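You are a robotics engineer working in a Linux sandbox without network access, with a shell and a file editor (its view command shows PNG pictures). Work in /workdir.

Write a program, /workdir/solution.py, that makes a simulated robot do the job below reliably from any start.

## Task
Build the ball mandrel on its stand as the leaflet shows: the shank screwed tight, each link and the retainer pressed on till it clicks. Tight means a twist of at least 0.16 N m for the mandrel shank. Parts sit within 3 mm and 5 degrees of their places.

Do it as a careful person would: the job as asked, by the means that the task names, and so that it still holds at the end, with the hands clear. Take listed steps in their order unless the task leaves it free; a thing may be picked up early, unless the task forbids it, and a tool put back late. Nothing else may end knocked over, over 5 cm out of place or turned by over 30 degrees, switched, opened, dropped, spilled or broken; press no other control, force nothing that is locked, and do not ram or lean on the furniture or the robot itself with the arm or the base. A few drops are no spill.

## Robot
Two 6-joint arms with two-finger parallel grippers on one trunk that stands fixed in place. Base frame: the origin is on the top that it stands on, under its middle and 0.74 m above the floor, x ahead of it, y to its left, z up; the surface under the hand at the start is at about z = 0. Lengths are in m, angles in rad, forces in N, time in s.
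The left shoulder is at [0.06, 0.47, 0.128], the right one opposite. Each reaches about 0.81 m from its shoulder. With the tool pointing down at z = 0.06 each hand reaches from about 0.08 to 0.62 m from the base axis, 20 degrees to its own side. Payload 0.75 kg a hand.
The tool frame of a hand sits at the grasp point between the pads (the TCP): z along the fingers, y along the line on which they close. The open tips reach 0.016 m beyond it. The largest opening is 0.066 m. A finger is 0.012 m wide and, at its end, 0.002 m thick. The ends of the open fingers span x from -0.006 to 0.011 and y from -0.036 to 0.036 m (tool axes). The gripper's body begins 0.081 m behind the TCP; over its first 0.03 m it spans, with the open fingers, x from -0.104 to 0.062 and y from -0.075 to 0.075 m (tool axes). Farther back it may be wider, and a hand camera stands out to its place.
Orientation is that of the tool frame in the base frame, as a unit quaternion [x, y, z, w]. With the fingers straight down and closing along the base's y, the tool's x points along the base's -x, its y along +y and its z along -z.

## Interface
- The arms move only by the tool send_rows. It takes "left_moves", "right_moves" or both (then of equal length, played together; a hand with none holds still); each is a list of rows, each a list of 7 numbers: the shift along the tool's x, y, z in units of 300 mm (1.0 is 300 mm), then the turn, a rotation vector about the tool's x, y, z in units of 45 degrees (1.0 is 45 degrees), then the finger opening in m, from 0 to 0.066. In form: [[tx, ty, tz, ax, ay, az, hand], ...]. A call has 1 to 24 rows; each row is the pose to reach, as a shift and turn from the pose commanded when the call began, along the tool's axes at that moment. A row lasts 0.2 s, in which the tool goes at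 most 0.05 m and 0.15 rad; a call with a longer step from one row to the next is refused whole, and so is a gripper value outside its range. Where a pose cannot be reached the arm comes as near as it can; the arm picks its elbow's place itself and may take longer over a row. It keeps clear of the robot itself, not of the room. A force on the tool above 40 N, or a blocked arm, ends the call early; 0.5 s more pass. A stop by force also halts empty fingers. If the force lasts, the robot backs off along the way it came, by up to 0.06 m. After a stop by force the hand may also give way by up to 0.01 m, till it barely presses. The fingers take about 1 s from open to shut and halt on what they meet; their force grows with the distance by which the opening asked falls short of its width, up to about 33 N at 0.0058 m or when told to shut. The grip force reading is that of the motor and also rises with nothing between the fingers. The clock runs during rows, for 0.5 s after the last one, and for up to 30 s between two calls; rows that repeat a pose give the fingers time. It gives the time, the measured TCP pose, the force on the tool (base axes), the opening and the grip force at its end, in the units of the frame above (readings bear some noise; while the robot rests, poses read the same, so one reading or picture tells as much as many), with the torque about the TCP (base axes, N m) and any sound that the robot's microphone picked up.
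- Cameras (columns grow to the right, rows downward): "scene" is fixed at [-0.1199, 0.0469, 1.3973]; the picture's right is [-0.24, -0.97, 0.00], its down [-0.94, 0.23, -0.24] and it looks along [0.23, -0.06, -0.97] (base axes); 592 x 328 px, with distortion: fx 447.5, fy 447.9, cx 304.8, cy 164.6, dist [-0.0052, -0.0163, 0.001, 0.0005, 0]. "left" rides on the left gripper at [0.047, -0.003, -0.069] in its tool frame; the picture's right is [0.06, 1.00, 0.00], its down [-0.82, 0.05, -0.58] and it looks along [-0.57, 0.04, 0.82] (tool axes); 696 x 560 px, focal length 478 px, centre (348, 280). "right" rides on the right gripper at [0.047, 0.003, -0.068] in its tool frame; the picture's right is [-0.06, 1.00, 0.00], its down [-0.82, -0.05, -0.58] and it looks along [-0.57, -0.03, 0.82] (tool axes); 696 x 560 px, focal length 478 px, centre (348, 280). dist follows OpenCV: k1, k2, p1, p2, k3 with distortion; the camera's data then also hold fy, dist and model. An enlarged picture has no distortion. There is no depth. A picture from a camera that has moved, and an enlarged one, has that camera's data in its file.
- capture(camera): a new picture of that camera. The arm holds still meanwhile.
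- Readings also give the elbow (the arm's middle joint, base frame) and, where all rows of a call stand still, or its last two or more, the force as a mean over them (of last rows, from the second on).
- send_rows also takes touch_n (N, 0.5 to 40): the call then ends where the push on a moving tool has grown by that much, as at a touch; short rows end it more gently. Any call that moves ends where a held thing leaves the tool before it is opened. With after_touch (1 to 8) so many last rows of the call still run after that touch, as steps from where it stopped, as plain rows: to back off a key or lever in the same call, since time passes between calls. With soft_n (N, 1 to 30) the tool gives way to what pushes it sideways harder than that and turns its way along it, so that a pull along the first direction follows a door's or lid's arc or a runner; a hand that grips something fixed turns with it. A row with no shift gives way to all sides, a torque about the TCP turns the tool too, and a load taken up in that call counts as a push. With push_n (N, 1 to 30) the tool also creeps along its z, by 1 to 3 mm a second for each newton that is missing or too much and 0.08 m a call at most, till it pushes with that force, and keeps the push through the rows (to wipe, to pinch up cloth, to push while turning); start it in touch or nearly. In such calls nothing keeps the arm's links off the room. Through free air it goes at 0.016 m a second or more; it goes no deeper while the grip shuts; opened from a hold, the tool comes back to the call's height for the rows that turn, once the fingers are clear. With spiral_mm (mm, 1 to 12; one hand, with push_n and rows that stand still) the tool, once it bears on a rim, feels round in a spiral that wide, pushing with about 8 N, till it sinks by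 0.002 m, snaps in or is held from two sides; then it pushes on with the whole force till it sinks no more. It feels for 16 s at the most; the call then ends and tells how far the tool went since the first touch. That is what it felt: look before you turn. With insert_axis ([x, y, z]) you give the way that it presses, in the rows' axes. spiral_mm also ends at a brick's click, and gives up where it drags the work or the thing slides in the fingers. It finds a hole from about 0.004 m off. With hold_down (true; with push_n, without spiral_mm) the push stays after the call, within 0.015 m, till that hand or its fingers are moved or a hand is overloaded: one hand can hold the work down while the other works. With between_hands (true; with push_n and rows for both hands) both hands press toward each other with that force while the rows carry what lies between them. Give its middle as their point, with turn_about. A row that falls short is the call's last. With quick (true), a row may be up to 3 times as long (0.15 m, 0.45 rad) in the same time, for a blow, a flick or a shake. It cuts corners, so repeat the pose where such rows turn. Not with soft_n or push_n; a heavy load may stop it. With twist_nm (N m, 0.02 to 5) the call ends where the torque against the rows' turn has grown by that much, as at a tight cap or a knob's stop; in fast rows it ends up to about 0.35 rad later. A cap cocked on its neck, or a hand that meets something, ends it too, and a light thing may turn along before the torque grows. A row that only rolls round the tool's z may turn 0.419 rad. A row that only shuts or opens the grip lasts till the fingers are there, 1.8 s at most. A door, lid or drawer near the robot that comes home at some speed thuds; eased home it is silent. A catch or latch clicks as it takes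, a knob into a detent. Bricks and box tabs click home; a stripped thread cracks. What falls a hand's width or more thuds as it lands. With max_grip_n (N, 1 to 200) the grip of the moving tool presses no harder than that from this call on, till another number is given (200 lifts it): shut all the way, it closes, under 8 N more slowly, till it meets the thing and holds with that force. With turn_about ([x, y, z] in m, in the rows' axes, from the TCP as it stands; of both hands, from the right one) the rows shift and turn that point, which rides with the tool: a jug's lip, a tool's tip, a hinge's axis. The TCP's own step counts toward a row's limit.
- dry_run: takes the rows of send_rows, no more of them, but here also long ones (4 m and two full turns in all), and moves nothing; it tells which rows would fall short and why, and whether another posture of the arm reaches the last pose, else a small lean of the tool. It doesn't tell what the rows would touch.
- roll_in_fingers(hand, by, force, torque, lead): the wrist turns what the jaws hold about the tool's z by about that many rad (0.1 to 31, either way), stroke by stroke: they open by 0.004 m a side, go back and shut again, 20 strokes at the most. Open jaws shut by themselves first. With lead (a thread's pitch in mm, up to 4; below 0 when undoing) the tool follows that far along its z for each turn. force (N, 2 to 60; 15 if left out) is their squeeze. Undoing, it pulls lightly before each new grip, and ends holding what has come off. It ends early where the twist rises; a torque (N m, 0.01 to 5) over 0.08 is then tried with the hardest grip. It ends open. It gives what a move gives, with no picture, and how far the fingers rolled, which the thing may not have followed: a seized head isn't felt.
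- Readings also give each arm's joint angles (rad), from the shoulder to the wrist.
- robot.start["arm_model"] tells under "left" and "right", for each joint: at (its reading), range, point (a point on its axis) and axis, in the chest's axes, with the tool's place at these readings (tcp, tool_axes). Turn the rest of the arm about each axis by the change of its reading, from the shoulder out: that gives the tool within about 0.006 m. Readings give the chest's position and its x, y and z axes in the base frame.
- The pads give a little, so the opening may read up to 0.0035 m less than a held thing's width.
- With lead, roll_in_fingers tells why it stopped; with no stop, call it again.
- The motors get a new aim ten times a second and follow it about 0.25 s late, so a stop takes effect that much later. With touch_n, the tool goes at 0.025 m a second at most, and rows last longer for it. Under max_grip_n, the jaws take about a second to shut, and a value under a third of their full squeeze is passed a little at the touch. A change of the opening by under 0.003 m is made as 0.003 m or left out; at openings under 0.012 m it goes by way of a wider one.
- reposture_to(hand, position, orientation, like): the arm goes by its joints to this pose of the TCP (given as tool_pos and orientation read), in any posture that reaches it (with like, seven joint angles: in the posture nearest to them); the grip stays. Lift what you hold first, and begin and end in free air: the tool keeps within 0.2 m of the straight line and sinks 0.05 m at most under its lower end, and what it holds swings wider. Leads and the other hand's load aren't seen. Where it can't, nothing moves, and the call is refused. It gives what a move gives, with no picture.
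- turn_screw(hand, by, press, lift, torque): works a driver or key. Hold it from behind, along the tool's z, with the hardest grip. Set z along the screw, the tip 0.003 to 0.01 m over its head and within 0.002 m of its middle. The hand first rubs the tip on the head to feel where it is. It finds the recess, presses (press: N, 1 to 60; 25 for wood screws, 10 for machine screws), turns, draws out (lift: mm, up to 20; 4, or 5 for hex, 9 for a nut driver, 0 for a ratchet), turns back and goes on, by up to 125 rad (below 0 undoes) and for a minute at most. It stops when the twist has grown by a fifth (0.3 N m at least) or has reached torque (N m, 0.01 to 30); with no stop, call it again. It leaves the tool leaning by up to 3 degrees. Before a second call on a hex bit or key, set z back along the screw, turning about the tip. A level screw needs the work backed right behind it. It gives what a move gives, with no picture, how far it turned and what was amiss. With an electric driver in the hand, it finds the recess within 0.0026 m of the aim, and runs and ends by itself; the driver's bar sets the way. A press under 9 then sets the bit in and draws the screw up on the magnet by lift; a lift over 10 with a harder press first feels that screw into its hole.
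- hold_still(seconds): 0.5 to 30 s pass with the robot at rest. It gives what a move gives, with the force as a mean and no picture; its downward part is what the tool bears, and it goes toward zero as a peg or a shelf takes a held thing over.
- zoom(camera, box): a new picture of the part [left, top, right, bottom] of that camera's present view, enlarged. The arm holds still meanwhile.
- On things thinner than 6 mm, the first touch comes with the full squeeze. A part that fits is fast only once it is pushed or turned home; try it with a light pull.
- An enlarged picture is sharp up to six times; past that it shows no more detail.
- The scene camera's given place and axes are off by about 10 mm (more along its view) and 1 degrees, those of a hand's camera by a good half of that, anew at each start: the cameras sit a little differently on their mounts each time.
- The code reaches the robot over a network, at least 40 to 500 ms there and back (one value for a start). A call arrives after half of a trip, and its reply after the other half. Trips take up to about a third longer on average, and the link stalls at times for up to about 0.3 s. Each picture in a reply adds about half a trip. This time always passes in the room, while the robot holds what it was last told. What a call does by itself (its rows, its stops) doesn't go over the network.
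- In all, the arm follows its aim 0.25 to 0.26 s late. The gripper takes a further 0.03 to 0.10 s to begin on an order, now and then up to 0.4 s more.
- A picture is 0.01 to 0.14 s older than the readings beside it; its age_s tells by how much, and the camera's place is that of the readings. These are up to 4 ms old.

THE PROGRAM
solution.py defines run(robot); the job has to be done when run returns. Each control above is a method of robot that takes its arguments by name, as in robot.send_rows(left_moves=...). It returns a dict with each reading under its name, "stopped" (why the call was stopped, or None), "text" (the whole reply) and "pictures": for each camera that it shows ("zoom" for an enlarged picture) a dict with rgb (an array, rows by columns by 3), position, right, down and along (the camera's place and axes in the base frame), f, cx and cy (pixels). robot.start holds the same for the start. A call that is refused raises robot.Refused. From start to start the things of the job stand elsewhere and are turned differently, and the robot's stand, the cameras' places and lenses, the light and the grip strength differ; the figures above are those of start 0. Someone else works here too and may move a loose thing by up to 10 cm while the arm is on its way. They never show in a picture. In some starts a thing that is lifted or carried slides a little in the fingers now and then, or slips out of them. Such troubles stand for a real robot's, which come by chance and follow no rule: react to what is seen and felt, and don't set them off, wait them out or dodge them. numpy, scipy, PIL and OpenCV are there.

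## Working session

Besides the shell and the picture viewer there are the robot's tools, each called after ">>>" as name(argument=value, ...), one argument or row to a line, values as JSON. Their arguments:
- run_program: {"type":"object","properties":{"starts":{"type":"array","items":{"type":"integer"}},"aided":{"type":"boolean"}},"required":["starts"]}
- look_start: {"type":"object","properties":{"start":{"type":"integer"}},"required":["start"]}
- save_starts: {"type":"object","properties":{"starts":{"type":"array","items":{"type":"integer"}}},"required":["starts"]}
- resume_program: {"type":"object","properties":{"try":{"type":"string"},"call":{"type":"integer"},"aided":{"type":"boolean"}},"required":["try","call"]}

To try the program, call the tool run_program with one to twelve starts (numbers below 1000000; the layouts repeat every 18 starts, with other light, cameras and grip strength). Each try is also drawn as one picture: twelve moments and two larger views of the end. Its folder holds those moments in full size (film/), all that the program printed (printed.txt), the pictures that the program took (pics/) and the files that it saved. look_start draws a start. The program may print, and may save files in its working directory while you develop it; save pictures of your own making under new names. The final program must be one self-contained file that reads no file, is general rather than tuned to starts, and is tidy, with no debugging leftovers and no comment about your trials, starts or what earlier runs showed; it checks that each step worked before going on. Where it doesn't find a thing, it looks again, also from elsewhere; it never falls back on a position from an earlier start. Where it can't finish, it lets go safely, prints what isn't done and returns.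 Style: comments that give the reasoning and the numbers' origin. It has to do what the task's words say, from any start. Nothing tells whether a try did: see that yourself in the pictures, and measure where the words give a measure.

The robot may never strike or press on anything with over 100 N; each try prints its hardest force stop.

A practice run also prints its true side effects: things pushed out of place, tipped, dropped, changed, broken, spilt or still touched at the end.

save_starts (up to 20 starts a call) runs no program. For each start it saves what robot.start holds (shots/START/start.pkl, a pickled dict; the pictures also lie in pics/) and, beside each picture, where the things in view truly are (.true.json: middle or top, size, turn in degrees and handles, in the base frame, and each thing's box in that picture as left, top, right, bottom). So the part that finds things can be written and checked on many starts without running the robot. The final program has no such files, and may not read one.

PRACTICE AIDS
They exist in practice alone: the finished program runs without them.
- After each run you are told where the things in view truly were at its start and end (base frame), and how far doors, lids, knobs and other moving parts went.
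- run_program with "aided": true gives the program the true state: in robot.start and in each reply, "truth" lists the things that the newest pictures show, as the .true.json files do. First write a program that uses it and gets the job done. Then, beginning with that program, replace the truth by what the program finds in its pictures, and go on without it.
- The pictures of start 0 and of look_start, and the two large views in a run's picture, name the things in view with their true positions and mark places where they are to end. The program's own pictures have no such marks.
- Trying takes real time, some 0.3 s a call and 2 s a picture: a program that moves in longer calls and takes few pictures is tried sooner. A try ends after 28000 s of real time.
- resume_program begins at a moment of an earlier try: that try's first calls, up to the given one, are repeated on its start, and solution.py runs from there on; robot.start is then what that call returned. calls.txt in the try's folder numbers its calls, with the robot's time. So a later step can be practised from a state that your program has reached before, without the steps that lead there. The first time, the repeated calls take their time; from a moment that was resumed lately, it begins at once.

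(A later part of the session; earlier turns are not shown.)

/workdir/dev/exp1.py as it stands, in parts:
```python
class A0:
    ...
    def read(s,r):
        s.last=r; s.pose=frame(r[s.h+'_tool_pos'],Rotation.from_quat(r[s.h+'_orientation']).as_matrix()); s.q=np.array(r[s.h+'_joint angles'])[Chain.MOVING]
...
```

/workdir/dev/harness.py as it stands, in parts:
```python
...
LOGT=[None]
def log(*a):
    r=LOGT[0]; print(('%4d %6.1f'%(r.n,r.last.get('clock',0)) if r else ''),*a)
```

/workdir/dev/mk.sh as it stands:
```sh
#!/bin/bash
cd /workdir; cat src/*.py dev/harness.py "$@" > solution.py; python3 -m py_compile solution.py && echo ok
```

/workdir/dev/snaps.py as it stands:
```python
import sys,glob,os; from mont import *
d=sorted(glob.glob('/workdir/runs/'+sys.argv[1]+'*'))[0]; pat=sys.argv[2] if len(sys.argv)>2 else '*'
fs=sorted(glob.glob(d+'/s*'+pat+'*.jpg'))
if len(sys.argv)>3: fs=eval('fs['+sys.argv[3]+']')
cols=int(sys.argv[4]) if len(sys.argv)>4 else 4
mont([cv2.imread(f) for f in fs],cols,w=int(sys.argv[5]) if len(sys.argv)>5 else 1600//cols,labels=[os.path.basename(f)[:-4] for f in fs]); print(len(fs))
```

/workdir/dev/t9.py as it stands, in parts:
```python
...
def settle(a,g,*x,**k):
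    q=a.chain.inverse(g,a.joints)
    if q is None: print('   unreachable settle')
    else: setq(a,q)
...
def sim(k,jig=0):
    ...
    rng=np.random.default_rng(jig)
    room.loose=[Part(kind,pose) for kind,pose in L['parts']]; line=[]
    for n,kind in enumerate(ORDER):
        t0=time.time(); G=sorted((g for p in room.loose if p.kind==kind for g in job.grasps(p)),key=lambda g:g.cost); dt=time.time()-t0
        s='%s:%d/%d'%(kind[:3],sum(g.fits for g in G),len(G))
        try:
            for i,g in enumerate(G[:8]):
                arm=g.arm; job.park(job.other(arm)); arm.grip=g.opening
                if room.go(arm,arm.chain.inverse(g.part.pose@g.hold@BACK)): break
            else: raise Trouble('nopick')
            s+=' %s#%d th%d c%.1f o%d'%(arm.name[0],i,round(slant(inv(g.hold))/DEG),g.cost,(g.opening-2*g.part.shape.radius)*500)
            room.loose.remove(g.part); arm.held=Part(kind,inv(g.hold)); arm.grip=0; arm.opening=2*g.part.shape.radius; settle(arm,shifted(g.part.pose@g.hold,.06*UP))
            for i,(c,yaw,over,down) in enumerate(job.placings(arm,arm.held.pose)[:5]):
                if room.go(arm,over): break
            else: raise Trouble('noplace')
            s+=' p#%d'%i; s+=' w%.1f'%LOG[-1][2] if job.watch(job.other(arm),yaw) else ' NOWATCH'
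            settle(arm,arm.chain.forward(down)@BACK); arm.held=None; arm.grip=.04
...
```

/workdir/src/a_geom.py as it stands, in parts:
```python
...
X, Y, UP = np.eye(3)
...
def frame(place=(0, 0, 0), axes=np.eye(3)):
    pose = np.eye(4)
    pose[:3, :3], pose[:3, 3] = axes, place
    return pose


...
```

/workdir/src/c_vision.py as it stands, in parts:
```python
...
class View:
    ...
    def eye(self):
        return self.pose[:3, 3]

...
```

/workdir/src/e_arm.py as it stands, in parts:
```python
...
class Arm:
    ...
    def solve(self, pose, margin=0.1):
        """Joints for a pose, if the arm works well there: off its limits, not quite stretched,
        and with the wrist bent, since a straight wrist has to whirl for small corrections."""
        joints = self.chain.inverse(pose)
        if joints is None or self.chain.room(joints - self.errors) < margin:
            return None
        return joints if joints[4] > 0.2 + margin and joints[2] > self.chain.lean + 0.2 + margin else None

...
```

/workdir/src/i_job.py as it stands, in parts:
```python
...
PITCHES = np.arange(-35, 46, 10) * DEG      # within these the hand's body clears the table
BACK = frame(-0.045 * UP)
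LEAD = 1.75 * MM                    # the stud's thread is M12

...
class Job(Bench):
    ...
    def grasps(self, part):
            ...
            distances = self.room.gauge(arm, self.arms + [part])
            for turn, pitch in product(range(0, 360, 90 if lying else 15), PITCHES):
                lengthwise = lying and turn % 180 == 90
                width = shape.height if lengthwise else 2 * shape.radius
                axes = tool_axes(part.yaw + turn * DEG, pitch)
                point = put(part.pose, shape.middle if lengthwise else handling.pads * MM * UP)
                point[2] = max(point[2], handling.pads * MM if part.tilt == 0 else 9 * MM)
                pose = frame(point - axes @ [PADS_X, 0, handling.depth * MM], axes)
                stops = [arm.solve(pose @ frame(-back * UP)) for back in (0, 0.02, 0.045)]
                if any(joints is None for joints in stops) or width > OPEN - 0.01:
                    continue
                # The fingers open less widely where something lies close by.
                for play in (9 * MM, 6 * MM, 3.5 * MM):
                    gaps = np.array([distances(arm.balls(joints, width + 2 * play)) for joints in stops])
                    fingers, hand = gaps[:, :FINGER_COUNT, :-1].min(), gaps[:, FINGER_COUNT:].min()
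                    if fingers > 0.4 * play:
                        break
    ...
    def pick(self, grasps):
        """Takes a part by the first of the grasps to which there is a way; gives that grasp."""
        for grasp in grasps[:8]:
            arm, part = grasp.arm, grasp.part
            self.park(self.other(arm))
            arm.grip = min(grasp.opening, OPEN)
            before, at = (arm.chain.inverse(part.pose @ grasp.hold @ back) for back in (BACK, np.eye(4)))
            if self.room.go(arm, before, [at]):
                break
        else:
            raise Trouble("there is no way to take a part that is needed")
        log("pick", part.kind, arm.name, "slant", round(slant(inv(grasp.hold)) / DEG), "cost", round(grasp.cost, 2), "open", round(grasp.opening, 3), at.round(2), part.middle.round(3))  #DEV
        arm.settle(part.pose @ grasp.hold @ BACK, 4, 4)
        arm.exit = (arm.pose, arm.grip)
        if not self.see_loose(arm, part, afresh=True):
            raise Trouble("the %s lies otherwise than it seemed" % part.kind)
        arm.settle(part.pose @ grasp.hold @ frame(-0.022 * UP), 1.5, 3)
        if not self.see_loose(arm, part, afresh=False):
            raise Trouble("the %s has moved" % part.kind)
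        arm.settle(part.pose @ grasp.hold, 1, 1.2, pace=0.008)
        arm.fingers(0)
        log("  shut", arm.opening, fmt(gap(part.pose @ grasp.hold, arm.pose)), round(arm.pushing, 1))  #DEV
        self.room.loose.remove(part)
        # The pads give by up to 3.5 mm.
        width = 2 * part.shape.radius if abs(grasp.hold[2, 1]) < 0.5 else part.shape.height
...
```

>>> run_program(
  starts=[36],
)

```text
start 36: the program ran to its end; ended at 176 s after 99 calls; force stops 0; side effects: none; picture: runs/022_start36/film.png
truly, at the start (base frame, m): mandrel ball middle [0.378, 0.243, 0.009], turned 76.0 degrees; mandrel ball middle [0.248, 0.221, 0.009], turned -169.0 degrees; mandrel ball middle [0.172, 0.333, 0.009], turned -177.0 degrees; mandrel shank middle [0.141, 0.006, 0.019], turned 127.0 degrees; steel mandrel link middle [0.39, -0.117, 0.01], turned -103.0 degrees; black mandrel link middle [0.383, -0.007, 0.01], turned -112.0 degrees; blue ball retainer middle [0.127, -0.337, 0.009], turned -135.0 degrees; leaflet middle [0.633, 0.098, 0.133], turned -95.0 degrees
truly, at the end (base frame, m): mandrel ball middle [0.378, 0.243, 0.009], turned 76.0 degrees; mandrel ball middle [0.248, 0.221, 0.009], turned -169.0 degrees; mandrel ball middle [0.172, 0.333, 0.009], turned -177.0 degrees; mandrel shank middle [0.141, 0.006, 0.019], turned 127.0 degrees; steel mandrel link middle [0.39, -0.117, 0.01], turned -103.0 degrees; black mandrel link middle [0.383, -0.007, 0.01], turned -112.0 degrees; blue ball retainer middle [0.127, -0.337, 0.009], turned -135.0 degrees
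 [ -8.6 -10.2  10.5  -0.3   0.5  -0.3]
  47   78.0 checkpoint prepared
  49   78.0   identified ball 0.87 [0.177 0.334 0.009] 0
  50   78.0   identified shank 0.77 [ 0.152 -0.005  0.019] 90
  51   78.0   identified ball 0.91 [0.253 0.222 0.009] 0
  52   78.0   identified ball 0.9 [0.385 0.243 0.009] 0
  53   78.0   identified black link 0.78 [ 0.391 -0.002  0.011] 103
  54   78.0   identified retainer 0.92 [ 0.129 -0.34   0.009] 0
  55   78.0   identified steel link 0.64 [ 0.396 -0.114  0.011] 103
  55   78.0 stock; missing {}
  57   91.7 pick shank right slant 65 cost 1.45 open 0.056 [ 1.5   0.79  1.08 -0.28  1.61 -0.66] [ 0.152 -0.005  0.019]
  58   91.7   loose 0.89 [-35.   46.6  -0.8] 0.31 0.81
  58   91.7 TROUBLE the shank lies otherwise than it seemed
  62  102.5 pick shank left slant 75 cost 1.57 open 0.056 [1.33 0.78 1.06 0.1  1.54 0.39] [ 0.155 -0.009  0.019]
  64  103.5   loose 0.93 [ 35.2 -44.9  -1.6] 0.02 0.83
  64  103.5 TROUBLE the shank lies otherwise than it seemed
  68  114.2 pick shank right slant 65 cost 1.45 open 0.056 [ 1.5   0.8   1.08 -0.28  1.61 -0.67] [ 0.152 -0.004  0.019]
  69  114.2   loose 0.88 [-35.2  44.9  -0.9] 0.3 0.82
  69  114.2 TROUBLE the shank lies otherwise than it seemed
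  73  124.8 pick shank left slant 75 cost 1.57 open 0.056 [1.33 0.78 1.06 0.1  1.54 0.39] [ 0.155 -0.009  0.019]
  74  124.8   loose 0.91 [ 35.1 -45.1  -1.7] 0.0 0.82
  74  124.8 TROUBLE the shank lies otherwise than it seemed
  78  135.4 pick shank right slant 65 cost 1.45 open 0.056 [ 1.5   0.8   1.08 -0.28  1.61 -0.67] [ 0.152 -0.004  0.019]
  80  136.4   loose 0.89 [-35.1  45.2  -0.8] 0.3 0.81
  80  136.4 TROUBLE the shank lies otherwise than it seemed
  84  147.0 pick shank left slant 75 cost 1.57 open 0.056 [1.33 0.78 1.06 0.1  1.54 0.39] [ 0.155 -0.009  0.019]
  85  147.0   loose 0.92 [ 35.1 -44.9  -1.6] 0.01 0.82
  85  147.0 TROUBLE the shank lies otherwise than it seemed
  89  157.7 pick shank right slant 65 cost 1.45 open 0.056 [ 1.51  0.8   1.08 -0.28  1.61 -0.67] [ 0.152 -0.004  0.019]
  91  158.7   loose 0.88 [-34.9  44.8  -1. ] 0.3 0.81
  91  158.7 TROUBLE the shank lies otherwise than it seemed
  95  169.7 pick shank left slant 75 cost 1.57 open 0.056 [1.33 0.78 1.06 0.1  1.54 0.39] [ 0.155 -0.009  0.019]
  97  170.7   loose 0.91 [ 35.  -44.8  -1.7] 0.02 0.83
  97  170.7 TROUBLE the shank lies otherwise than it seemed
Stopped: the shank lies otherwise than it seemed. Not done: shank, ball, steel link, ball, black link, ball, retainer.
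```

```bash
cd /workdir && head -30 runs/022_start36/printed.txt; cd dev && python3 snaps.py 022 '*' '11:23' 4
```

```text
   3    6.5 leaflet 2.4 [0.635 0.085] -95
   4    6.5 stand 0.81 [0.284 0.017 0.011] [0.28 0.61]
   7   13.2 left stand 0.83 [ 1.11  0.36  1.47 -0.    1.3   0.06] [-0.2 20.8 -1.9 -0.   3.6  5.6]
  10   16.8 left stand 0.8 [ 0.68  0.04  2.28  1.05  0.61 -1.72] [ 3.2 -3.9  1.8 -0.9  1.6  0. ]
  13   22.5 left stand 0.84 [ 1.43 -0.03  2.37 -1.11  0.45  1.59] [-0.2  2.8 -0.9 -0.4 -0.5 -0.4]
  17   29.9 left stand 0.91 [ 0.95  0.66  0.85 -0.    1.64 -1.93] [-2.  -3.7 -0.6 -0.8 -0.1 -0.1]
  25   37.3 left stand 0.85 [ 1.46  0.23  1.7  -0.36  1.11  1.34] [ 0.7  2.   0.9  0.5 -0.9  0.1]
  25   37.3 left errors [-0.1  0.1  0.  -4.1 -2.  -2.3] 54 [0.3084 0.0364]
  30   45.8 right stand 0.85 [1.14 0.54 1.17 0.   1.43 0.09] [-20.7 -17.7  -0.4  -0.5   2.3  -2.9]
  33   49.8 right stand 0.78 [ 0.76  0.16  2.13  1.01  0.58 -1.61] [ 2.2  0.6  0.6  0.4  0.3 -0.2]
  36   55.3 right stand 0.83 [ 1.42  0.13  2.17 -1.03  0.46  1.5 ] [-0.1 -0.5  0.1  0.3 -0.4  0.5]
  40   63.0 right stand 0.88 [ 0.84  0.87  0.7   0.34  1.64 -1.77] [-1.2  1.4  0.   0.2  0.2 -0.1]
  44   72.7 right stand 0.85 [ 1.39  0.83  0.78 -0.35  1.56  1.66] [-0.9 -1.   0.6 -0.2 -0.4  0.2]
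  44   72.7 right errors [ 1.1  0.3 -0.3 -2.2 -1.5  0.4] 45 [0.2925 0.0269]
  47   78.0 scene 0.87 [ -8.6 -10.2  10.5  -0.3   0.5  -0.3]
  47   78.0 checkpoint prepared
  49   78.0   identified ball 0.87 [0.177 0.334 0.009] 0
  50   78.0   identified shank 0.77 [ 0.152 -0.005  0.019] 90
  51   78.0   identified ball 0.91 [0.253 0.222 0.009] 0
  52   78.0   identified ball 0.9 [0.385 0.243 0.009] 0
  53   78.0   identified black link 0.78 [ 0.391 -0.002  0.011] 103
  54   78.0   identified retainer 0.92 [ 0.129 -0.34   0.009] 0
  55   78.0   identified steel link 0.64 [ 0.396 -0.114  0.011] 103
  55   78.0 stock; missing {}
  57   91.7 pick shank right slant 65 cost 1.45 open 0.056 [ 1.5   0.79  1.08 -0.28  1.61 -0.66] [ 0.152 -0.005  0.019]
  58   91.7   loose 0.89 [-35.   46.6  -0.8] 0.31 0.81
  58   91.7 TROUBLE the shank lies otherwise than it seemed
  62  102.5 pick shank left slant 75 cost 1.57 open 0.056 [1.33 0.78 1.06 0.1  1.54 0.39] [ 0.155 -0.009  0.019]
  64  103.5   loose 0.93 [ 35.2 -44.9  -1.6] 0.02 0.83
  64  103.5 TROUBLE the shank lies otherwise than it seemed
12
```

View /workdir/tmp/a.png

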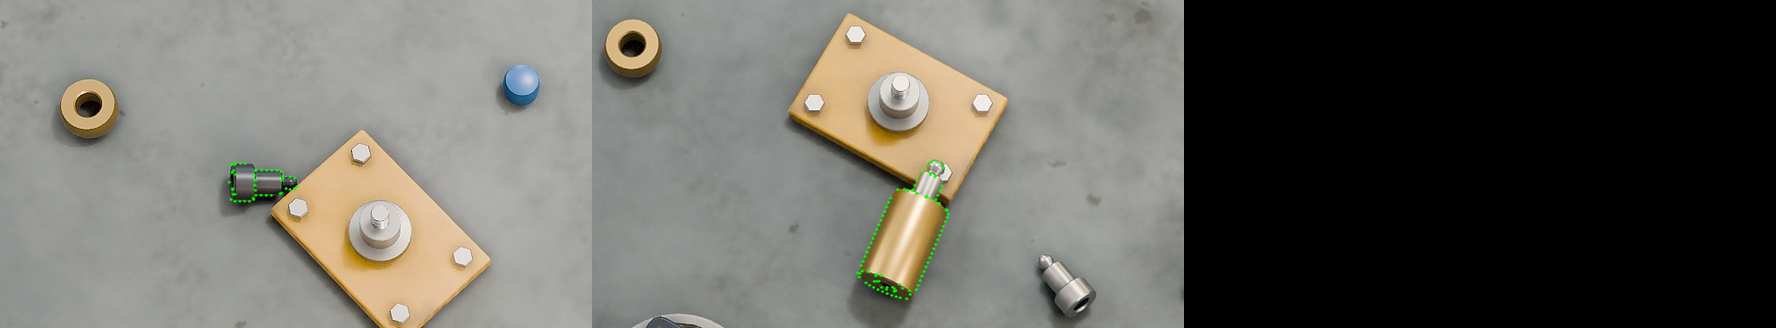

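```bash
cd /workdir && cat dev/mont.py; python3 dev/snaps.py 022 '*' '11:23' 4; ls -la tmp/a.png
```

```text
import cv2,numpy as np,sys,pickle
def mont(ims,cols,out='tmp/a.png',w=None,labels=None):
    if w: ims=[cv2.resize(i,(w,int(round(w*ims[0].shape[0]/ims[0].shape[1]))),interpolation=cv2.INTER_AREA) for i in ims]
    else: ims=[cv2.resize(i,ims[0].shape[1::-1]) for i in ims]
    if labels:
        for i,l in zip(ims,labels): cv2.putText(i,str(l),(4,16),0,0.5,(0,0,0),3); cv2.putText(i,str(l),(4,16),0,0.5,(0,255,255),1)
    while len(ims)%cols: ims.append(np.zeros_like(ims[0]))
    cv2.imwrite(out,np.vstack([np.hstack(ims[r:r+cols]) for r in range(0,len(ims),cols)]))
if __name__=='__main__':
    L=pickle.load(open(sys.argv[1]+'/log.pkl','rb'))
    idx=eval(sys.argv[2]); idx=[i for i in idx if i<len(L)]
    mont([np.ascontiguousarray(L[i]['pic']['rgb'][...,::-1]) for i in idx],int(sys.argv[3]),w=int(sys.argv[4]),labels=['%d %s'%(i,L[i]['tag']) for i in idx])
12
-rw-r--r-- 1 agent agent 1161266 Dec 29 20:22 tmp/a.png
```

View /workdir/tmp/a.png

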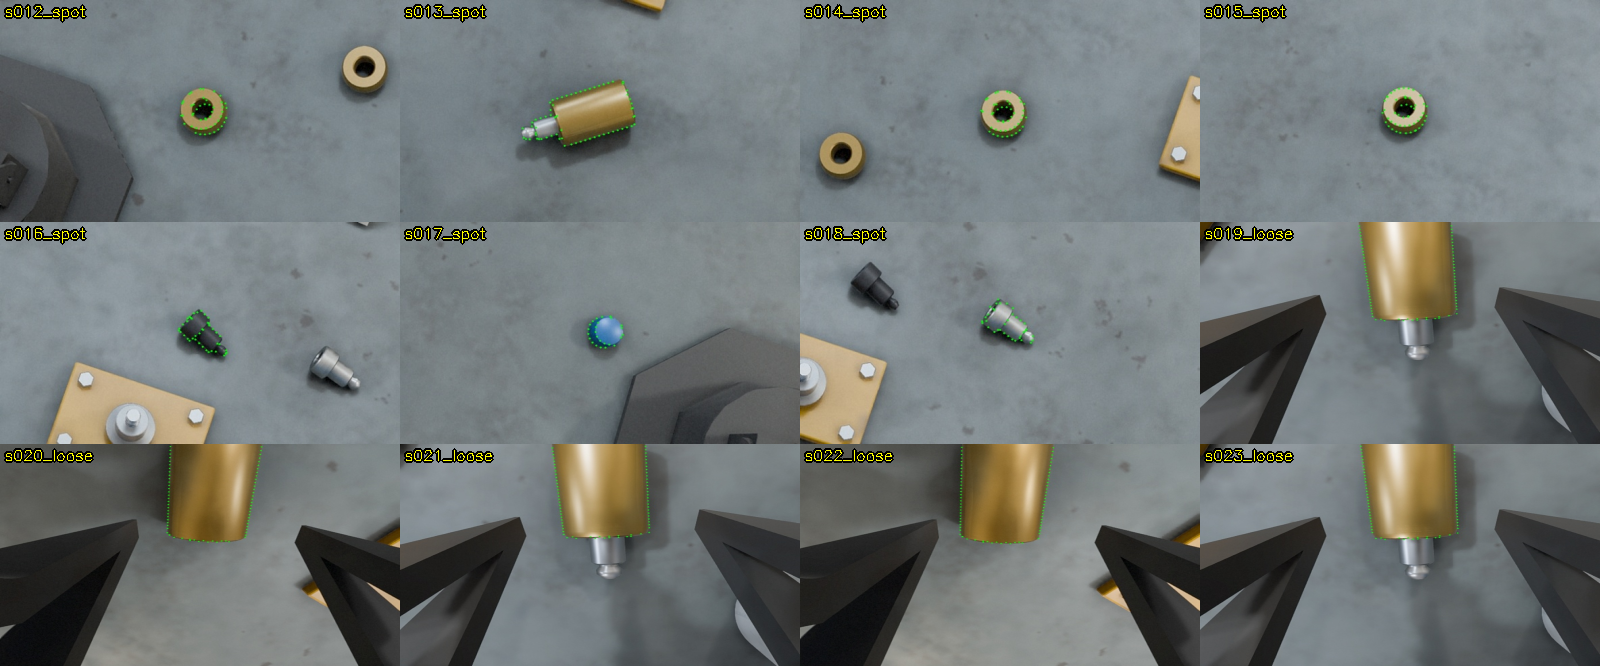

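```bash
cd /workdir && python3 - <<'E'
import re
p='src/i_job.py'; s=open(p).read()
s=s.replace("""BACK = frame(-0.045 * UP)
""","""# Steps back from a grip (tool axes): till the tips are about to pass the part, till they are clear
# of it, and till the camera has all of it in sight.
NEAR, BACK, SIGHT = frame(-0.022 * UP), frame(-0.045 * UP), frame([0.02, 0, -0.06])
""")
s=s.replace("stops = [arm.solve(pose @ frame(-back * UP)) for back in (0, 0.02, 0.045)]","stops = [arm.solve(pose @ back) for back in (np.eye(4), NEAR, SIGHT)]")
s=s.replace("for back in (BACK, np.eye(4)))","for back in (SIGHT, np.eye(4)))")
s=s.replace("arm.settle(part.pose @ grasp.hold @ BACK, 4, 4)","arm.settle(part.pose @ grasp.hold @ SIGHT, 4, 4)")
s=s.replace("part.pose @ grasp.hold @ frame(-0.022 * UP), 1.5, 3)","part.pose @ grasp.hold @ NEAR, 1.5, 3)")
open(p,'w').write(s)
p='dev/harness.py'; s=open(p).read()
s=s.replace("r=LOGT[0]; print(('%4d %6.1f'%(r.n,r.last.get('clock',0)) if r else ''),*a)","r=LOGT[0]\n    with open('log.txt','a') as f: print(('%4d %6.1f'%(r.n,r.last.get('clock',0)) if r else ''),*a,file=f)")
open(p,'w').write(s)
E
sed -i 's/g.hold@BACK/g.hold@SIGHT/' dev/t9.py; dev/mk.sh
```

```text
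ok
```

>>> run_program(
  starts=[36],
)

```text
start 36: the program ran to its end; ended at 807 s after 610 calls; force stops 0; side effects: none; picture: runs/023_start36/film.png
truly, at the start (base frame, m): mandrel ball middle [0.378, 0.243, 0.009], turned 76.0 degrees; mandrel ball middle [0.248, 0.221, 0.009], turned -169.0 degrees; mandrel ball middle [0.172, 0.333, 0.009], turned -177.0 degrees; mandrel shank middle [0.141, 0.006, 0.019], turned 127.0 degrees; steel mandrel link middle [0.39, -0.117, 0.01], turned -103.0 degrees; black mandrel link middle [0.383, -0.007, 0.01], turned -112.0 degrees; blue ball retainer middle [0.127, -0.337, 0.009], turned -135.0 degrees; leaflet middle [0.633, 0.098, 0.133], turned -95.0 degrees
truly, at the end (base frame, m): mandrel ball middle [0.288, 0.028, 0.141], turned -136.0 degrees; mandrel ball middle [0.288, 0.028, 0.172], turned 24.0 degrees; mandrel ball middle [0.288, 0.028, 0.109], turned -20.0 degrees; mandrel shank middle [0.288, 0.028, 0.084], turned -41.0 degrees; steel mandrel link middle [0.288, 0.028, 0.139], turned 158.0 degrees; black mandrel link middle [0.288, 0.028, 0.171], turned 158.0 degrees; blue ball retainer middle [0.288, 0.028, 0.191], turned 34.0 degrees
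The mandrel is built.
```

```bash
cd /workdir && ls runs | tail -3 && wc -l runs/023_start36/log.txt && sed -n 26,230p runs/023_start36/log.txt | cut -c1-170
```

```text
021_start35
022_start36
023_start36
358 runs/023_start36/log.txt
  58   93.9   loose 0.81 [-34.9  46.8  -1.2] 0.21 0.7
  58   93.9 TROUBLE the shank lies otherwise than it seemed
  62  104.2 pick shank left slant 75 cost 1.57 open 0.056 [1.33 0.78 1.06 0.1  1.54 0.39] [ 0.155 -0.009  0.019]
  63  104.2   loose 0.84 [ 35.2 -45.   -1.4] 0.12 0.68
  63  104.2 TROUBLE the shank lies otherwise than it seemed
  67  114.7 pick shank right slant 65 cost 1.45 open 0.056 [ 1.5   0.8   1.07 -0.28  1.61 -0.67] [ 0.152 -0.004  0.019]
  68  114.7   loose 0.83 [-35.3  45.   -1.3] 0.22 0.72
  68  114.7 TROUBLE the shank lies otherwise than it seemed
  72  125.0 pick shank left slant 75 cost 1.57 open 0.056 [1.33 0.78 1.06 0.1  1.54 0.39] [ 0.155 -0.009  0.019]
  73  125.0   loose 0.87 [ 35.2 -45.   -1.2] 0.15 0.66
  73  125.0 TROUBLE the shank lies otherwise than it seemed
  77  135.5 pick shank right slant 65 cost 1.45 open 0.056 [ 1.5   0.8   1.07 -0.28  1.61 -0.67] [ 0.152 -0.004  0.019]
  78  135.5   loose 0.82 [ 1.  -2.5 -0.6] 0.25 0.67
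  81  139.2   loose 0.78 [ 0.1 -0.4 -0.6] 0.18 0.65
  90  149.3   shut 0.0374 [ 0.8  0.1 -1.1  0.1  0.   0.2] 1.7
  92  151.1   held 0.71 [ 2.4 -0.   8.6] slant 64.8 side -0.0 w 0.0374
  94  156.6 carry shank 140 0.48 [ 0.79  0.82  1.18  1.14  1.46 -2.  ]
  96  160.5   watch left 0.34
 100  162.9   held 0.68 [ 2.4 -0.   8.7] slant 64.9 side 0.0 w 0.0374
 100  162.9    view 0.71 0.87 stack [ 1.8 -0.6  0.9] seen [ 0.1 -1.   0.7] cam [0.2 1.  0.7] tilt [-0.7 -0.4  0. ]
 100  162.9   mouth off [ 0.2 -0.6  0.8] at [ 0.4 -2.2  9. ]
 100  162.9      [ -0.4   2.2 -25.    0.1  -0.1] -2.3 -2.3
 101  164.7      [ -0.1  -0.5 -24.1   0.1   0.1] -2.8 -2.3
 102  165.9      [ -0.1  -0.6 -23.6   0.    0.1] -2.0 -2.0
 103  167.1      [  0.5   0.1 -18.2   0.4  -0.2] -2.8 -2.0
 104  168.3      [  0.5  -0.2 -16.1   0.   -0.1] -3.2 -2.0
 105  169.5      [  0.4  -0.3 -15.4  -0.1  -0.1] -2.6 -2.0
 106  170.7      [  0.3  -0.3 -14.9  -0.2   0.1] -2.1 -2.0
 107  171.9      [  1.2  -0.4 -11.4  -0.2  -0.1] -1.8 -2.0
 108  173.1      [  1.1  -0.3 -10.   -0.   -0.2] -2.2 -2.0
 109  174.3      [ 1.3 -0.8 -7.6  0.1 -0.3] -1.2 -2.0
 110  175.5      [ 1.4 -0.7 -7.7  0.1 -0.4] 1.6 -2.0
 111  176.7      [ 1.8 -1.1 -7.5 -0.6 -1. ] 6.4 -2.0
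 113  176.7   held 0.64 [ 2.5 -0.   8.8] slant 65.8 side -0.1 w 0.0374
 113  176.7    view 0.83 0.77 stack [ 1.9 -0.7  0.6] seen [0.8 0.5 1. ] cam [ 0.7  0.7 -0.9] tilt [ 0.7 -0.6 -0. ]
 113  176.7    view 0.0 0.63 stack [ 3.9  6.9 -8.6] seen [-3.9 -6.9  8.6] cam [ 8.3  8.3 -0. ] tilt [-0. -0.  0.]
 113  176.7   mouth off [ 0.7 -0.5  0.6] at [-0.1 -0.5 -9.1]
 116  181.0 checkpoint on0
 118  181.0    view 0.82 0.8 stack [ 1.9 -1.3  0.2] seen [0.1 0.9 7.6] cam [-0.1  6.8 -3.5] tilt [ 0.6 -0.3  0. ]
 118  181.0    view 0.0 0.83 stack [ 4.   7.  -8.8] seen [-4.5 -6.5 15.7] cam [ 8.9 15.   2.1] tilt [ 0.3  0.6 -0. ]
 118  181.0   inspect shank [-0.03 -0.01  7.2 ]
 123  190.9 above shank left 300 0 1.09 [ 1.09  0.55  1.24 -0.    1.36  0.04]
 126  192.9   top 0.75 [ 0.2 -0.1 -1.5 -0.1 -1. ]
 129  196.6   top 0.47 [-1.   0.2 -0.5 -0.1 -1. ]
 133  202.8   watch right 0.54
 140  209.0 screw -2.66 2.74 [-0.01 -0.01 -0.02  0.04  0.02]
 148  221.6   stroke -2.65 [1.3 0.3 1.2] 0.06 False
 155  235.3   stroke -2.65 [0.5 0.8 0.3] 0.07 False
 161  247.5   stroke -2.65 [1.  0.2 0.2] 0.06 False
 167  259.1   stroke -2.65 [0.2 1.  0.6] 0.02 False
 173  270.8   !! left stopped in row 5 (left hand): the torque grew by the amount asked; the commanded pose is now the measured one
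 174  272.0    twist 0.03 -0.878 0.0374
 175  273.2    twist 0.12 -0.899 0.0374
 176  274.4    twist 0.08 -0.929 0.0374
 177  275.6    twist 0.13 -0.957 0.0374
 178  276.9    twist 0.19 -0.979 0.0374
 179  278.1    twist 0.17 -1.011 0.0374
 180  279.3    twist 0.24 -1.032 0.0374
 181  280.5    twist 0.18 -1.063 0.0374
 182  281.7    twist 0.21 -1.093 0.0374
 183  282.9    twist 0.25 -1.119 0.0374
 184  284.1    twist 0.29 -1.15 0.0374
 185  285.3    twist 0.27 -1.171 0.0374
 186  286.5    twist 0.31 -1.206 0.0374
 187  287.7    twist 0.27 -1.238 0.0374
 187  287.7   stroke -1.24 [1.1 0.1 0.6] 0.32 True
 190  288.7    view 0.59 0.49 stack [-0.4  0.5  4.1] seen [-0.8 -0.7 -4.6] cam [-0.3 -1.8  4.4] tilt [-0.8 -0.4  0. ]
 190  288.7    view 0.88 0.76 stack [ 1.4  1.1 -0.3] seen [ 0.2 -0.5  0.4] cam [-0.1  0.2 -0.6] tilt [-1.1 -0.2  0. ]
 190  288.7   inspect shank [-0.02  0.7  -0.48]
 194  295.3 checkpoint done1
 198  304.9 pick ball left slant 25 cost 0.67 open 0.055 [ 0.75  0.01  2.41  0.11  1.15 -2.98] [0.176 0.334 0.009]
 200  305.9   loose 0.97 [ 2.4 -1.9  0.7] 0.09 1.0
 203  308.7   loose 0.95 [-0.   0.6  0.3] 0.1 0.9
 207  313.9   shut 0.0357 [ 1.   0.1  1.  -0.4 -0.5  0.3] 2.1
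 209  315.6   held 0.92 [ 3.5 -0.2 10. ] slant 25.1 side -0.6 w 0.0357
 212  322.4 carry ball 300 0.03 [ 1.09  0.25  1.67 -0.01  0.78  0.05]
 214  325.6   watch right 0.27
 219  329.2   held 0.94 [ 3.5 -0.2 10. ] slant 25.1 side -0.7 w 0.0357
 219  329.2    view 0.63 0.93 stack [-1.3  0.1 -1. ] seen [ 1.4 -0.1  1. ] cam [1.  1.3 0.2] tilt [-0.  0. -0.]
 219  329.2    view 0.7 0.91 stack [1.8 0.9 0. ] seen [ 0.6 -3.6  1. ] cam [-2.5  0.1 -2.9] tilt [0.3 0.5 0. ]
 219  329.2   mouth off [ 2.1 -1.1  0.1] at [ 3.3 -1.   6.8]
 219  329.2      [ -3.3   1.  -34.8   0.    0.3] 1.0 1.0
 220  331.4      [ -1.2  -0.9 -30.4  -0.4  -0. ] 1.1 1.1
 221  332.6      [  0.6   0.  -30.1  -0.5  -0.1] -0.5 1.1
 222  333.8      [  1.4   1.5 -30.7  -0.1  -0.2] 1.1 1.1
 223  335.0      [  0.7   0.6 -29.5  -0.1  -0.2] 0.7 1.1
 224  336.2      [ -0.2  -0.  -28.7  -0.1  -0.2] 0.7 1.1
 225  337.4      [ -0.9  -0.6 -26.7  -0.6  -0. ] 0.5 1.1
 226  338.6      [ -0.4  -0.2 -23.6  -0.2  -0.2] 1.0 1.1
 227  339.9      [ -0.9   0.2 -22.8   0.1  -0.1] 1.4 1.1
 228  341.1      [  0.   -1.  -19.7  -0.2  -0.3] 0.9 1.1
 229  342.4      [ -0.9  -0.9 -18.6  -0.2  -0. ] 2.1 1.1
 230  343.6      [ -0.3   0.  -17.1  -0.   -0. ] 2.4 1.1
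 231  344.8      [  0.    1.1 -16.6   0.2   0.1] 5.7 1.1
 233  344.8   held 0.91 [ 3.5 -0.2 10.1] slant 25.1 side -0.7 w 0.0357
 233  344.8    view 0.44 0.91 stack [-0.7 -1.2 -1. ] seen [0.7 1.2 1. ] cam [ 1.2  0.6 -1. ] tilt [ 0. -0.  0.]
 233  344.8    view 0.74 0.93 stack [1.6 1.1 0.1] seen [ 0.6 -3.5  1. ] cam [-2.4  0.1 -2.8] tilt [0.4 0.6 0. ]
 233  344.8   mouth off [ 1.8 -1.4  0.1] at [  0.6  -1.3 -11.2]
 236  349.6 checkpoint on1
 238  349.6    view 0.53 0.91 stack [-2.1  1.   0.9] seen [ 0.4 -0.3  0.6] cam [0.1 0.8 0.1] tilt [-0.5 -1.1  0. ]
 238  349.6    view 0.79 0.84 stack [1.4 0.9 0.5] seen [-2.5 -4.9  2. ] cam [-0.5  0.1 -5.8] tilt [ 0.1 -0.4  0. ]
 238  349.6   inspect ball [ 0.34 -0.5   0.02]
 238  349.6 checkpoint done2
 243  361.9 pick steel link right slant 78 cost 1.82 open 0.042 [0.72 0.41 1.8  0.42 0.61 2.24] [ 0.396 -0.114  0.011]
 244  361.9   loose 0.79 [-1.   0.9 -1.6] 0.48 0.04
 247  365.9   loose 0.81 [ 0.2  0.3 -1.2] 0.42 -0.03
 251  371.0   shut 0.023 [-1.3 -0.2 -0.2 -0.3  0.4  0.9] 0.2
 253  372.8   held 0.71 [ 4.2  0.  11.7] slant 77.1 side -1.4 w 0.023
 256  379.7 carry steel link 350 0.52 [ 1.51  0.8   1.16 -1.32  1.6   1.95]
 258  384.4   watch left 0.35
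 262  386.9   held 0.8 [ 3.7 -0.1 13.1] slant 77.2 side -1.6 w 0.023
 262  386.9    view 0.65 0.72 stack [ 1.8 -1.4  1.5] seen [-0.6  1.2 -0.7] cam [-1.  -0.9 -0.5] tilt [-1.4  0.4 -0. ]
 262  386.9    view 0.51 0.76 stack [-3.2  0.1  0.4] seen [ 2.7  0.  -0.5] cam [ 0.5 -1.5  2.2] tilt [-0.4 -0.1 -0. ]
 262  386.9   mouth off [-0.8  0.6 -0.9] at [ 2.3 -0.8  8.6]
 262  386.9      [ -2.3   0.8 -18.6  -0.6   0.3] 1.8 1.8
 263  389.3      [ -1.4  -0.2 -15.4   0.1  -0.2] 1.3 1.8
 264  390.5      [ -1.3  -0.  -13.    0.4  -0.3] 1.2 1.8
 265  391.7      [ -0.8   0.  -11.5   0.1  -0.1] 1.3 1.8
 266  392.9      [ -0.2  -0.  -10.3   0.2  -0.1] 1.2 1.8
 267  394.1      [-0.   0.  -9.8 -0.7  0.2] 1.4 1.8
 268  395.2      [ 0.1  0.1 -9.3 -0.4  0. ] 1.8 1.8
 269  396.5      [ 0.5 -0.4 -6.9  0.1  0. ] 2.3 1.8
 270  397.6      [ 0.7 -0.7 -6.1  0.2  0. ] 2.2 1.8
 271  398.9      [ 0.7 -1.  -5.7  0.2  0.2] 3.5 1.8
 272  400.1      [ 0.6 -1.5 -2.8 -0.1  0.4] 4.0 1.8
 273  401.2      [ 0.8 -1.4 -0.5 -0.   0.2] 3.7 1.8
 274  402.5      [ 0.8 -1.4 -0.5 -0.1  0.4] 5.6 1.8
 275  403.7      [ 0.8 -1.4 -0.4 -0.1  0.5] 9.3 1.8
 277  403.7   held 0.7 [ 2.7 -0.2 13.9] slant 74.2 side -1.4 w 0.023
 277  403.7    view 0.64 0.75 stack [ 1.9 -1.9  1.1] seen [-2.7 -0.2 -1.6] cam [-2.3 -1.1  1.8] tilt [-0.9  3.5 -0.1]
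 277  403.7    view 0.57 0.76 stack [-1.7 -0.7 -0. ] seen [ 1.2  0.8 -0.3] cam [ 1.  -0.7  0.8] tilt [0.2 1.2 0. ]
 277  403.7   mouth off [-1.9  1.3 -0.8] at [ 0.2  0.1 -8.5]
 279  407.3 checkpoint on2
 281  407.3    view 0.57 0.86 stack [ 1.9 -1.6  1.4] seen [-0.5 -1.5  0.7] cam [0.2 1.2 1.2] tilt [-1.6  0.4  0. ]
 281  407.3    view 0.73 0.8 stack [-2.9 -0.2  0.1] seen [ 3.6 -0.5  1.7] cam [0.2 0.1 4. ] tilt [-0.4 -1.1  0. ]
 281  407.3   inspect steel link [ 0.19 -0.02  1.43]
 285  416.8 above steel link left 300 0 1.04 [ 1.09  0.54  1.04 -0.    1.56  0.04]
 289  420.0   top 0.93 [-0.7 -0.9 -1.3 -0.  -0.9]
 297  427.9   top 0.93 [-1.1 -0.5 -1.2  0.1 -0.9]
 303  435.1    push [ 1.3 -0.  -0.7  0.1  0.3] 2.9 [  7.  -11.7   4. ] 
 304  436.9    push [ 1.2 -0.  -0.7  0.5  0.5] 5.7 [ 5.7 -9.4  6.8] 
 305  438.7    push [ 1.3  0.1 -0.9  0.9  0.7] 8.4 [ 4.8 -7.4  9.4] 
 306  440.5    push [ 1.5 -0.1 -0.8  1.5  1. ] 10.3 [ 3.9 -7.  11.2] 
 307  442.3    push [ 1.2  0.5 -0.5  1.8  1.1] 12.7 [ 2.6 -4.3 13.6] 
 308  444.1    push [0.6 1.  0.3 2.1 1.4] 14.4 [ 2.8 -5.  15.2] 
 309  445.9   !! left heard: snap
 309  445.9    push [1.1 0.2 1.7 2.2 1.3] 16.3 [ 1.  -1.9 16.9] snap
 313  449.7    view 0.86 0.93 stack [-1.5  0.3  2.5] seen [ 0.8 -0.3 -3.4] cam [ 0.5 -1.4  3.2] tilt [ 0.2 -0.9  0. ]
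 313  449.7   inspect steel link [ 0.34  0.14 -1.29]
 313  449.7 checkpoint done3
 315  455.8 pick ball left slant 25 cost 0.84 open 0.055 [ 0.83  0.35  1.89  0.13  1.32 -2.9 ] [0.252 0.221 0.009]
 317  456.8   loose 0.96 [ 1.2 -2.   0.3] 0.16 1.05
 320  459.6   loose 0.96 [-0.2  0.6  0.4] 0.17 0.98
 328  468.7   shut 0.0361 [-1.2  0.7  0.2  0.4  0.3 -0.2] 0.2
 329  470.7   !! left stopped in row 5 (left hand): the held thing left the tool; the commanded pose is now the measured one
 329  470.7 TROUBLE the ball slipped out of the fingers
 333  470.7   clear_up: there is no way home for the left arm
 337  470.7   clear_up: there is no way home for the left arm
 339  473.8 pick ball left slant 25 cost 0.95 open 0.055 [ 0.55  0.58  1.49  0.12  1.49 -2.89] [0.384 0.243 0.009]
 340  473.8   loose 0.96 [ 0.4 -3.2  0.7] 0.06 1.01
 343  476.9   loose 0.98 [-0.3  0.5 -0.1] 0.08 0.95
 355  489.8   shut 0.0363 [ 0.1  0.8  1.1 -0.1  0.  -0.1] 0.2
 357  491.6   held 0.88 [ 2.6 -0.3 10.6] slant 24.6 side -0.3 w 0.0363
 359  497.4 carry ball 300 0.01 [ 1.09  0.22  1.6  -0.02  0.89  0.05]
 361  500.4   watch right 0.29
 365  502.6   held 0.97 [ 2.5 -0.2 12.2] slant 23.9 side -0.8 w 0.0359
 365  502.6    view 0.8 0.97 stack [-1.5  0.  -0.1] seen [ 1.5 -0.   0.1] cam [1.2 0.5 0.7] tilt [ 0. -0.  0.]
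 365  502.6    view 0.76 0.94 stack [-0.2 -1.2  1.1] seen [ 2.  -1.3 -0.2] cam [-2.4 -0.2  0.1] tilt [0.4 0.6 0. ]
 365  502.6   mouth off [ 2.1 -0.8 -0.5] at [ 4.5 -1.2  5.6]
 365  502.6      [ -4.5   1.2 -33.6   0.5   0.9] 0.5 0.5
 366  504.7      [ -0.3  -0.6 -30.9  -0.1  -0.1] -0.6 0.5
 367  505.9      [ -0.3  -0.6 -30.9  -0.1  -0.1] -0.8 0.5
 368  507.1      [ -1.1  -0.2 -30.6  -0.1   0.1] 2.0 2.0
 369  508.3      [  0.3  -0.2 -28.8  -0.2   0.2] 1.3 2.0
 370  509.5      [  0.7  -0.3 -26.   -0.5  -0.1] 0.4 2.0
 371  510.7      [  0.4   1.5 -23.2  -0.1  -0.2] 1.0 2.0
 372  511.9      [  0.7   1.  -20.6  -0.2  -0.2] 1.6 2.0
 373  513.1      [ -0.2   1.2 -20.5  -0.1  -0.1] 1.6 2.0
 374  514.3      [ -0.2   1.9 -16.4   0.3   0.1] 3.0 2.0
 375  515.5      [  0.2   1.7 -15.6   0.1  -0. ] 1.0 2.0
 376  516.7      [ 0.7  0.8 -8.1 -0.8 -0.5] 1.1 2.0
 377  517.9      [ 1.2  0.3 -2.3 -0.5 -0.5] 5.0 2.0
 378  519.2      [1.  0.7 0.  0.  0.2] 4.3 2.0
 379  520.4      [ 0.9  0.6  0.1 -0.   0.4] 3.0 2.0
 380  521.6      [ 0.9  0.6  0.1 -0.   0.3] 6.3 2.0
 382  521.6   held 0.75 [ 2.7 -0.2 12. ] slant 25.4 side -0.4 w 0.0357
 382  521.6    view 0.62 0.89 stack [-1.3 -0.2 -0.6] seen [1.3 0.2 0.6] cam [1.2 0.8 0.2] tilt [ 0. -0. -0.]
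 382  521.6    view 0.72 0.87 stack [-0.  -1.9  1.3] seen [ 2.1 -1.1 -0.3] cam [-2.3 -0.2  0.3] tilt [0.5 0.5 0. ]
 382  521.6   mouth off [ 2.1 -0.8 -0.5] at [  0.    0.1 -27.7]
 385  526.2 checkpoint on3
 387  526.2    view 0.69 0.97 stack [-0.9 -0.3 -1.1] seen [-1.   1.4  2. ] cam [-0.1  0.8 -2.5] tilt [-0.5 -1.1  0. ]
 387  526.2    view 0.64 0.9 stack [ 0.3 -1.3  1. ] seen [-1.3 -2.1  1. ] cam [-0.1  0.1 -2.7] tilt [ 0.1 -0.3  0. ]
 387  526.2   inspect ball [-0.02 -0.07 -0.03]
 387  526.2 checkpoint done4
 392  538.3 pick black link right slant 78 cost 2.27 open 0.042 [0.92 0.61 1.44 0.17 0.68 2.78] [ 0.391 -0.002  0.011]
 393  538.3   loose 0.81 [-1.4  0.6 -3.4] -0.46 -0.18
 397  543.1   loose 0.86 [-0.   0.  -2.1] -0.51 -0.12
 402  549.1   shut 0.0233 [ 0.1 -1.  -0.5  0.1 -0.  -0.1] 1.3
 404  550.9   held 0.82 [ 3.3  0.  11.7] slant 77.5 side -0.9 w 0.0233
 407  559.0 carry black link 350 0.52 [ 1.51  0.76  1.13 -1.33  1.61  1.9 ]
 409  563.7   watch left 0.34
 413  566.1   held 0.82 [ 3.1  0.  12.8] slant 77.7 side -0.8 w 0.0231
 413  566.1    view 0.72 0.76 stack [ 1.8 -1.1  1.2] seen [-0.7 -1.8 -1.1] cam [ 0.2 -0.4  2.1] tilt [-1.   0.7 -0. ]
 413  566.1    view 0.78 0.66 stack [-1.3  0.3  0. ] seen [ 1.7 -0.4 -0.4] cam [-0.1 -1.   1.5] tilt [-0.3 -2.4  0. ]
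 413  566.1   mouth off [ 0.2 -0.1 -0.5] at [ 2.3 -1.6  6.8]
```

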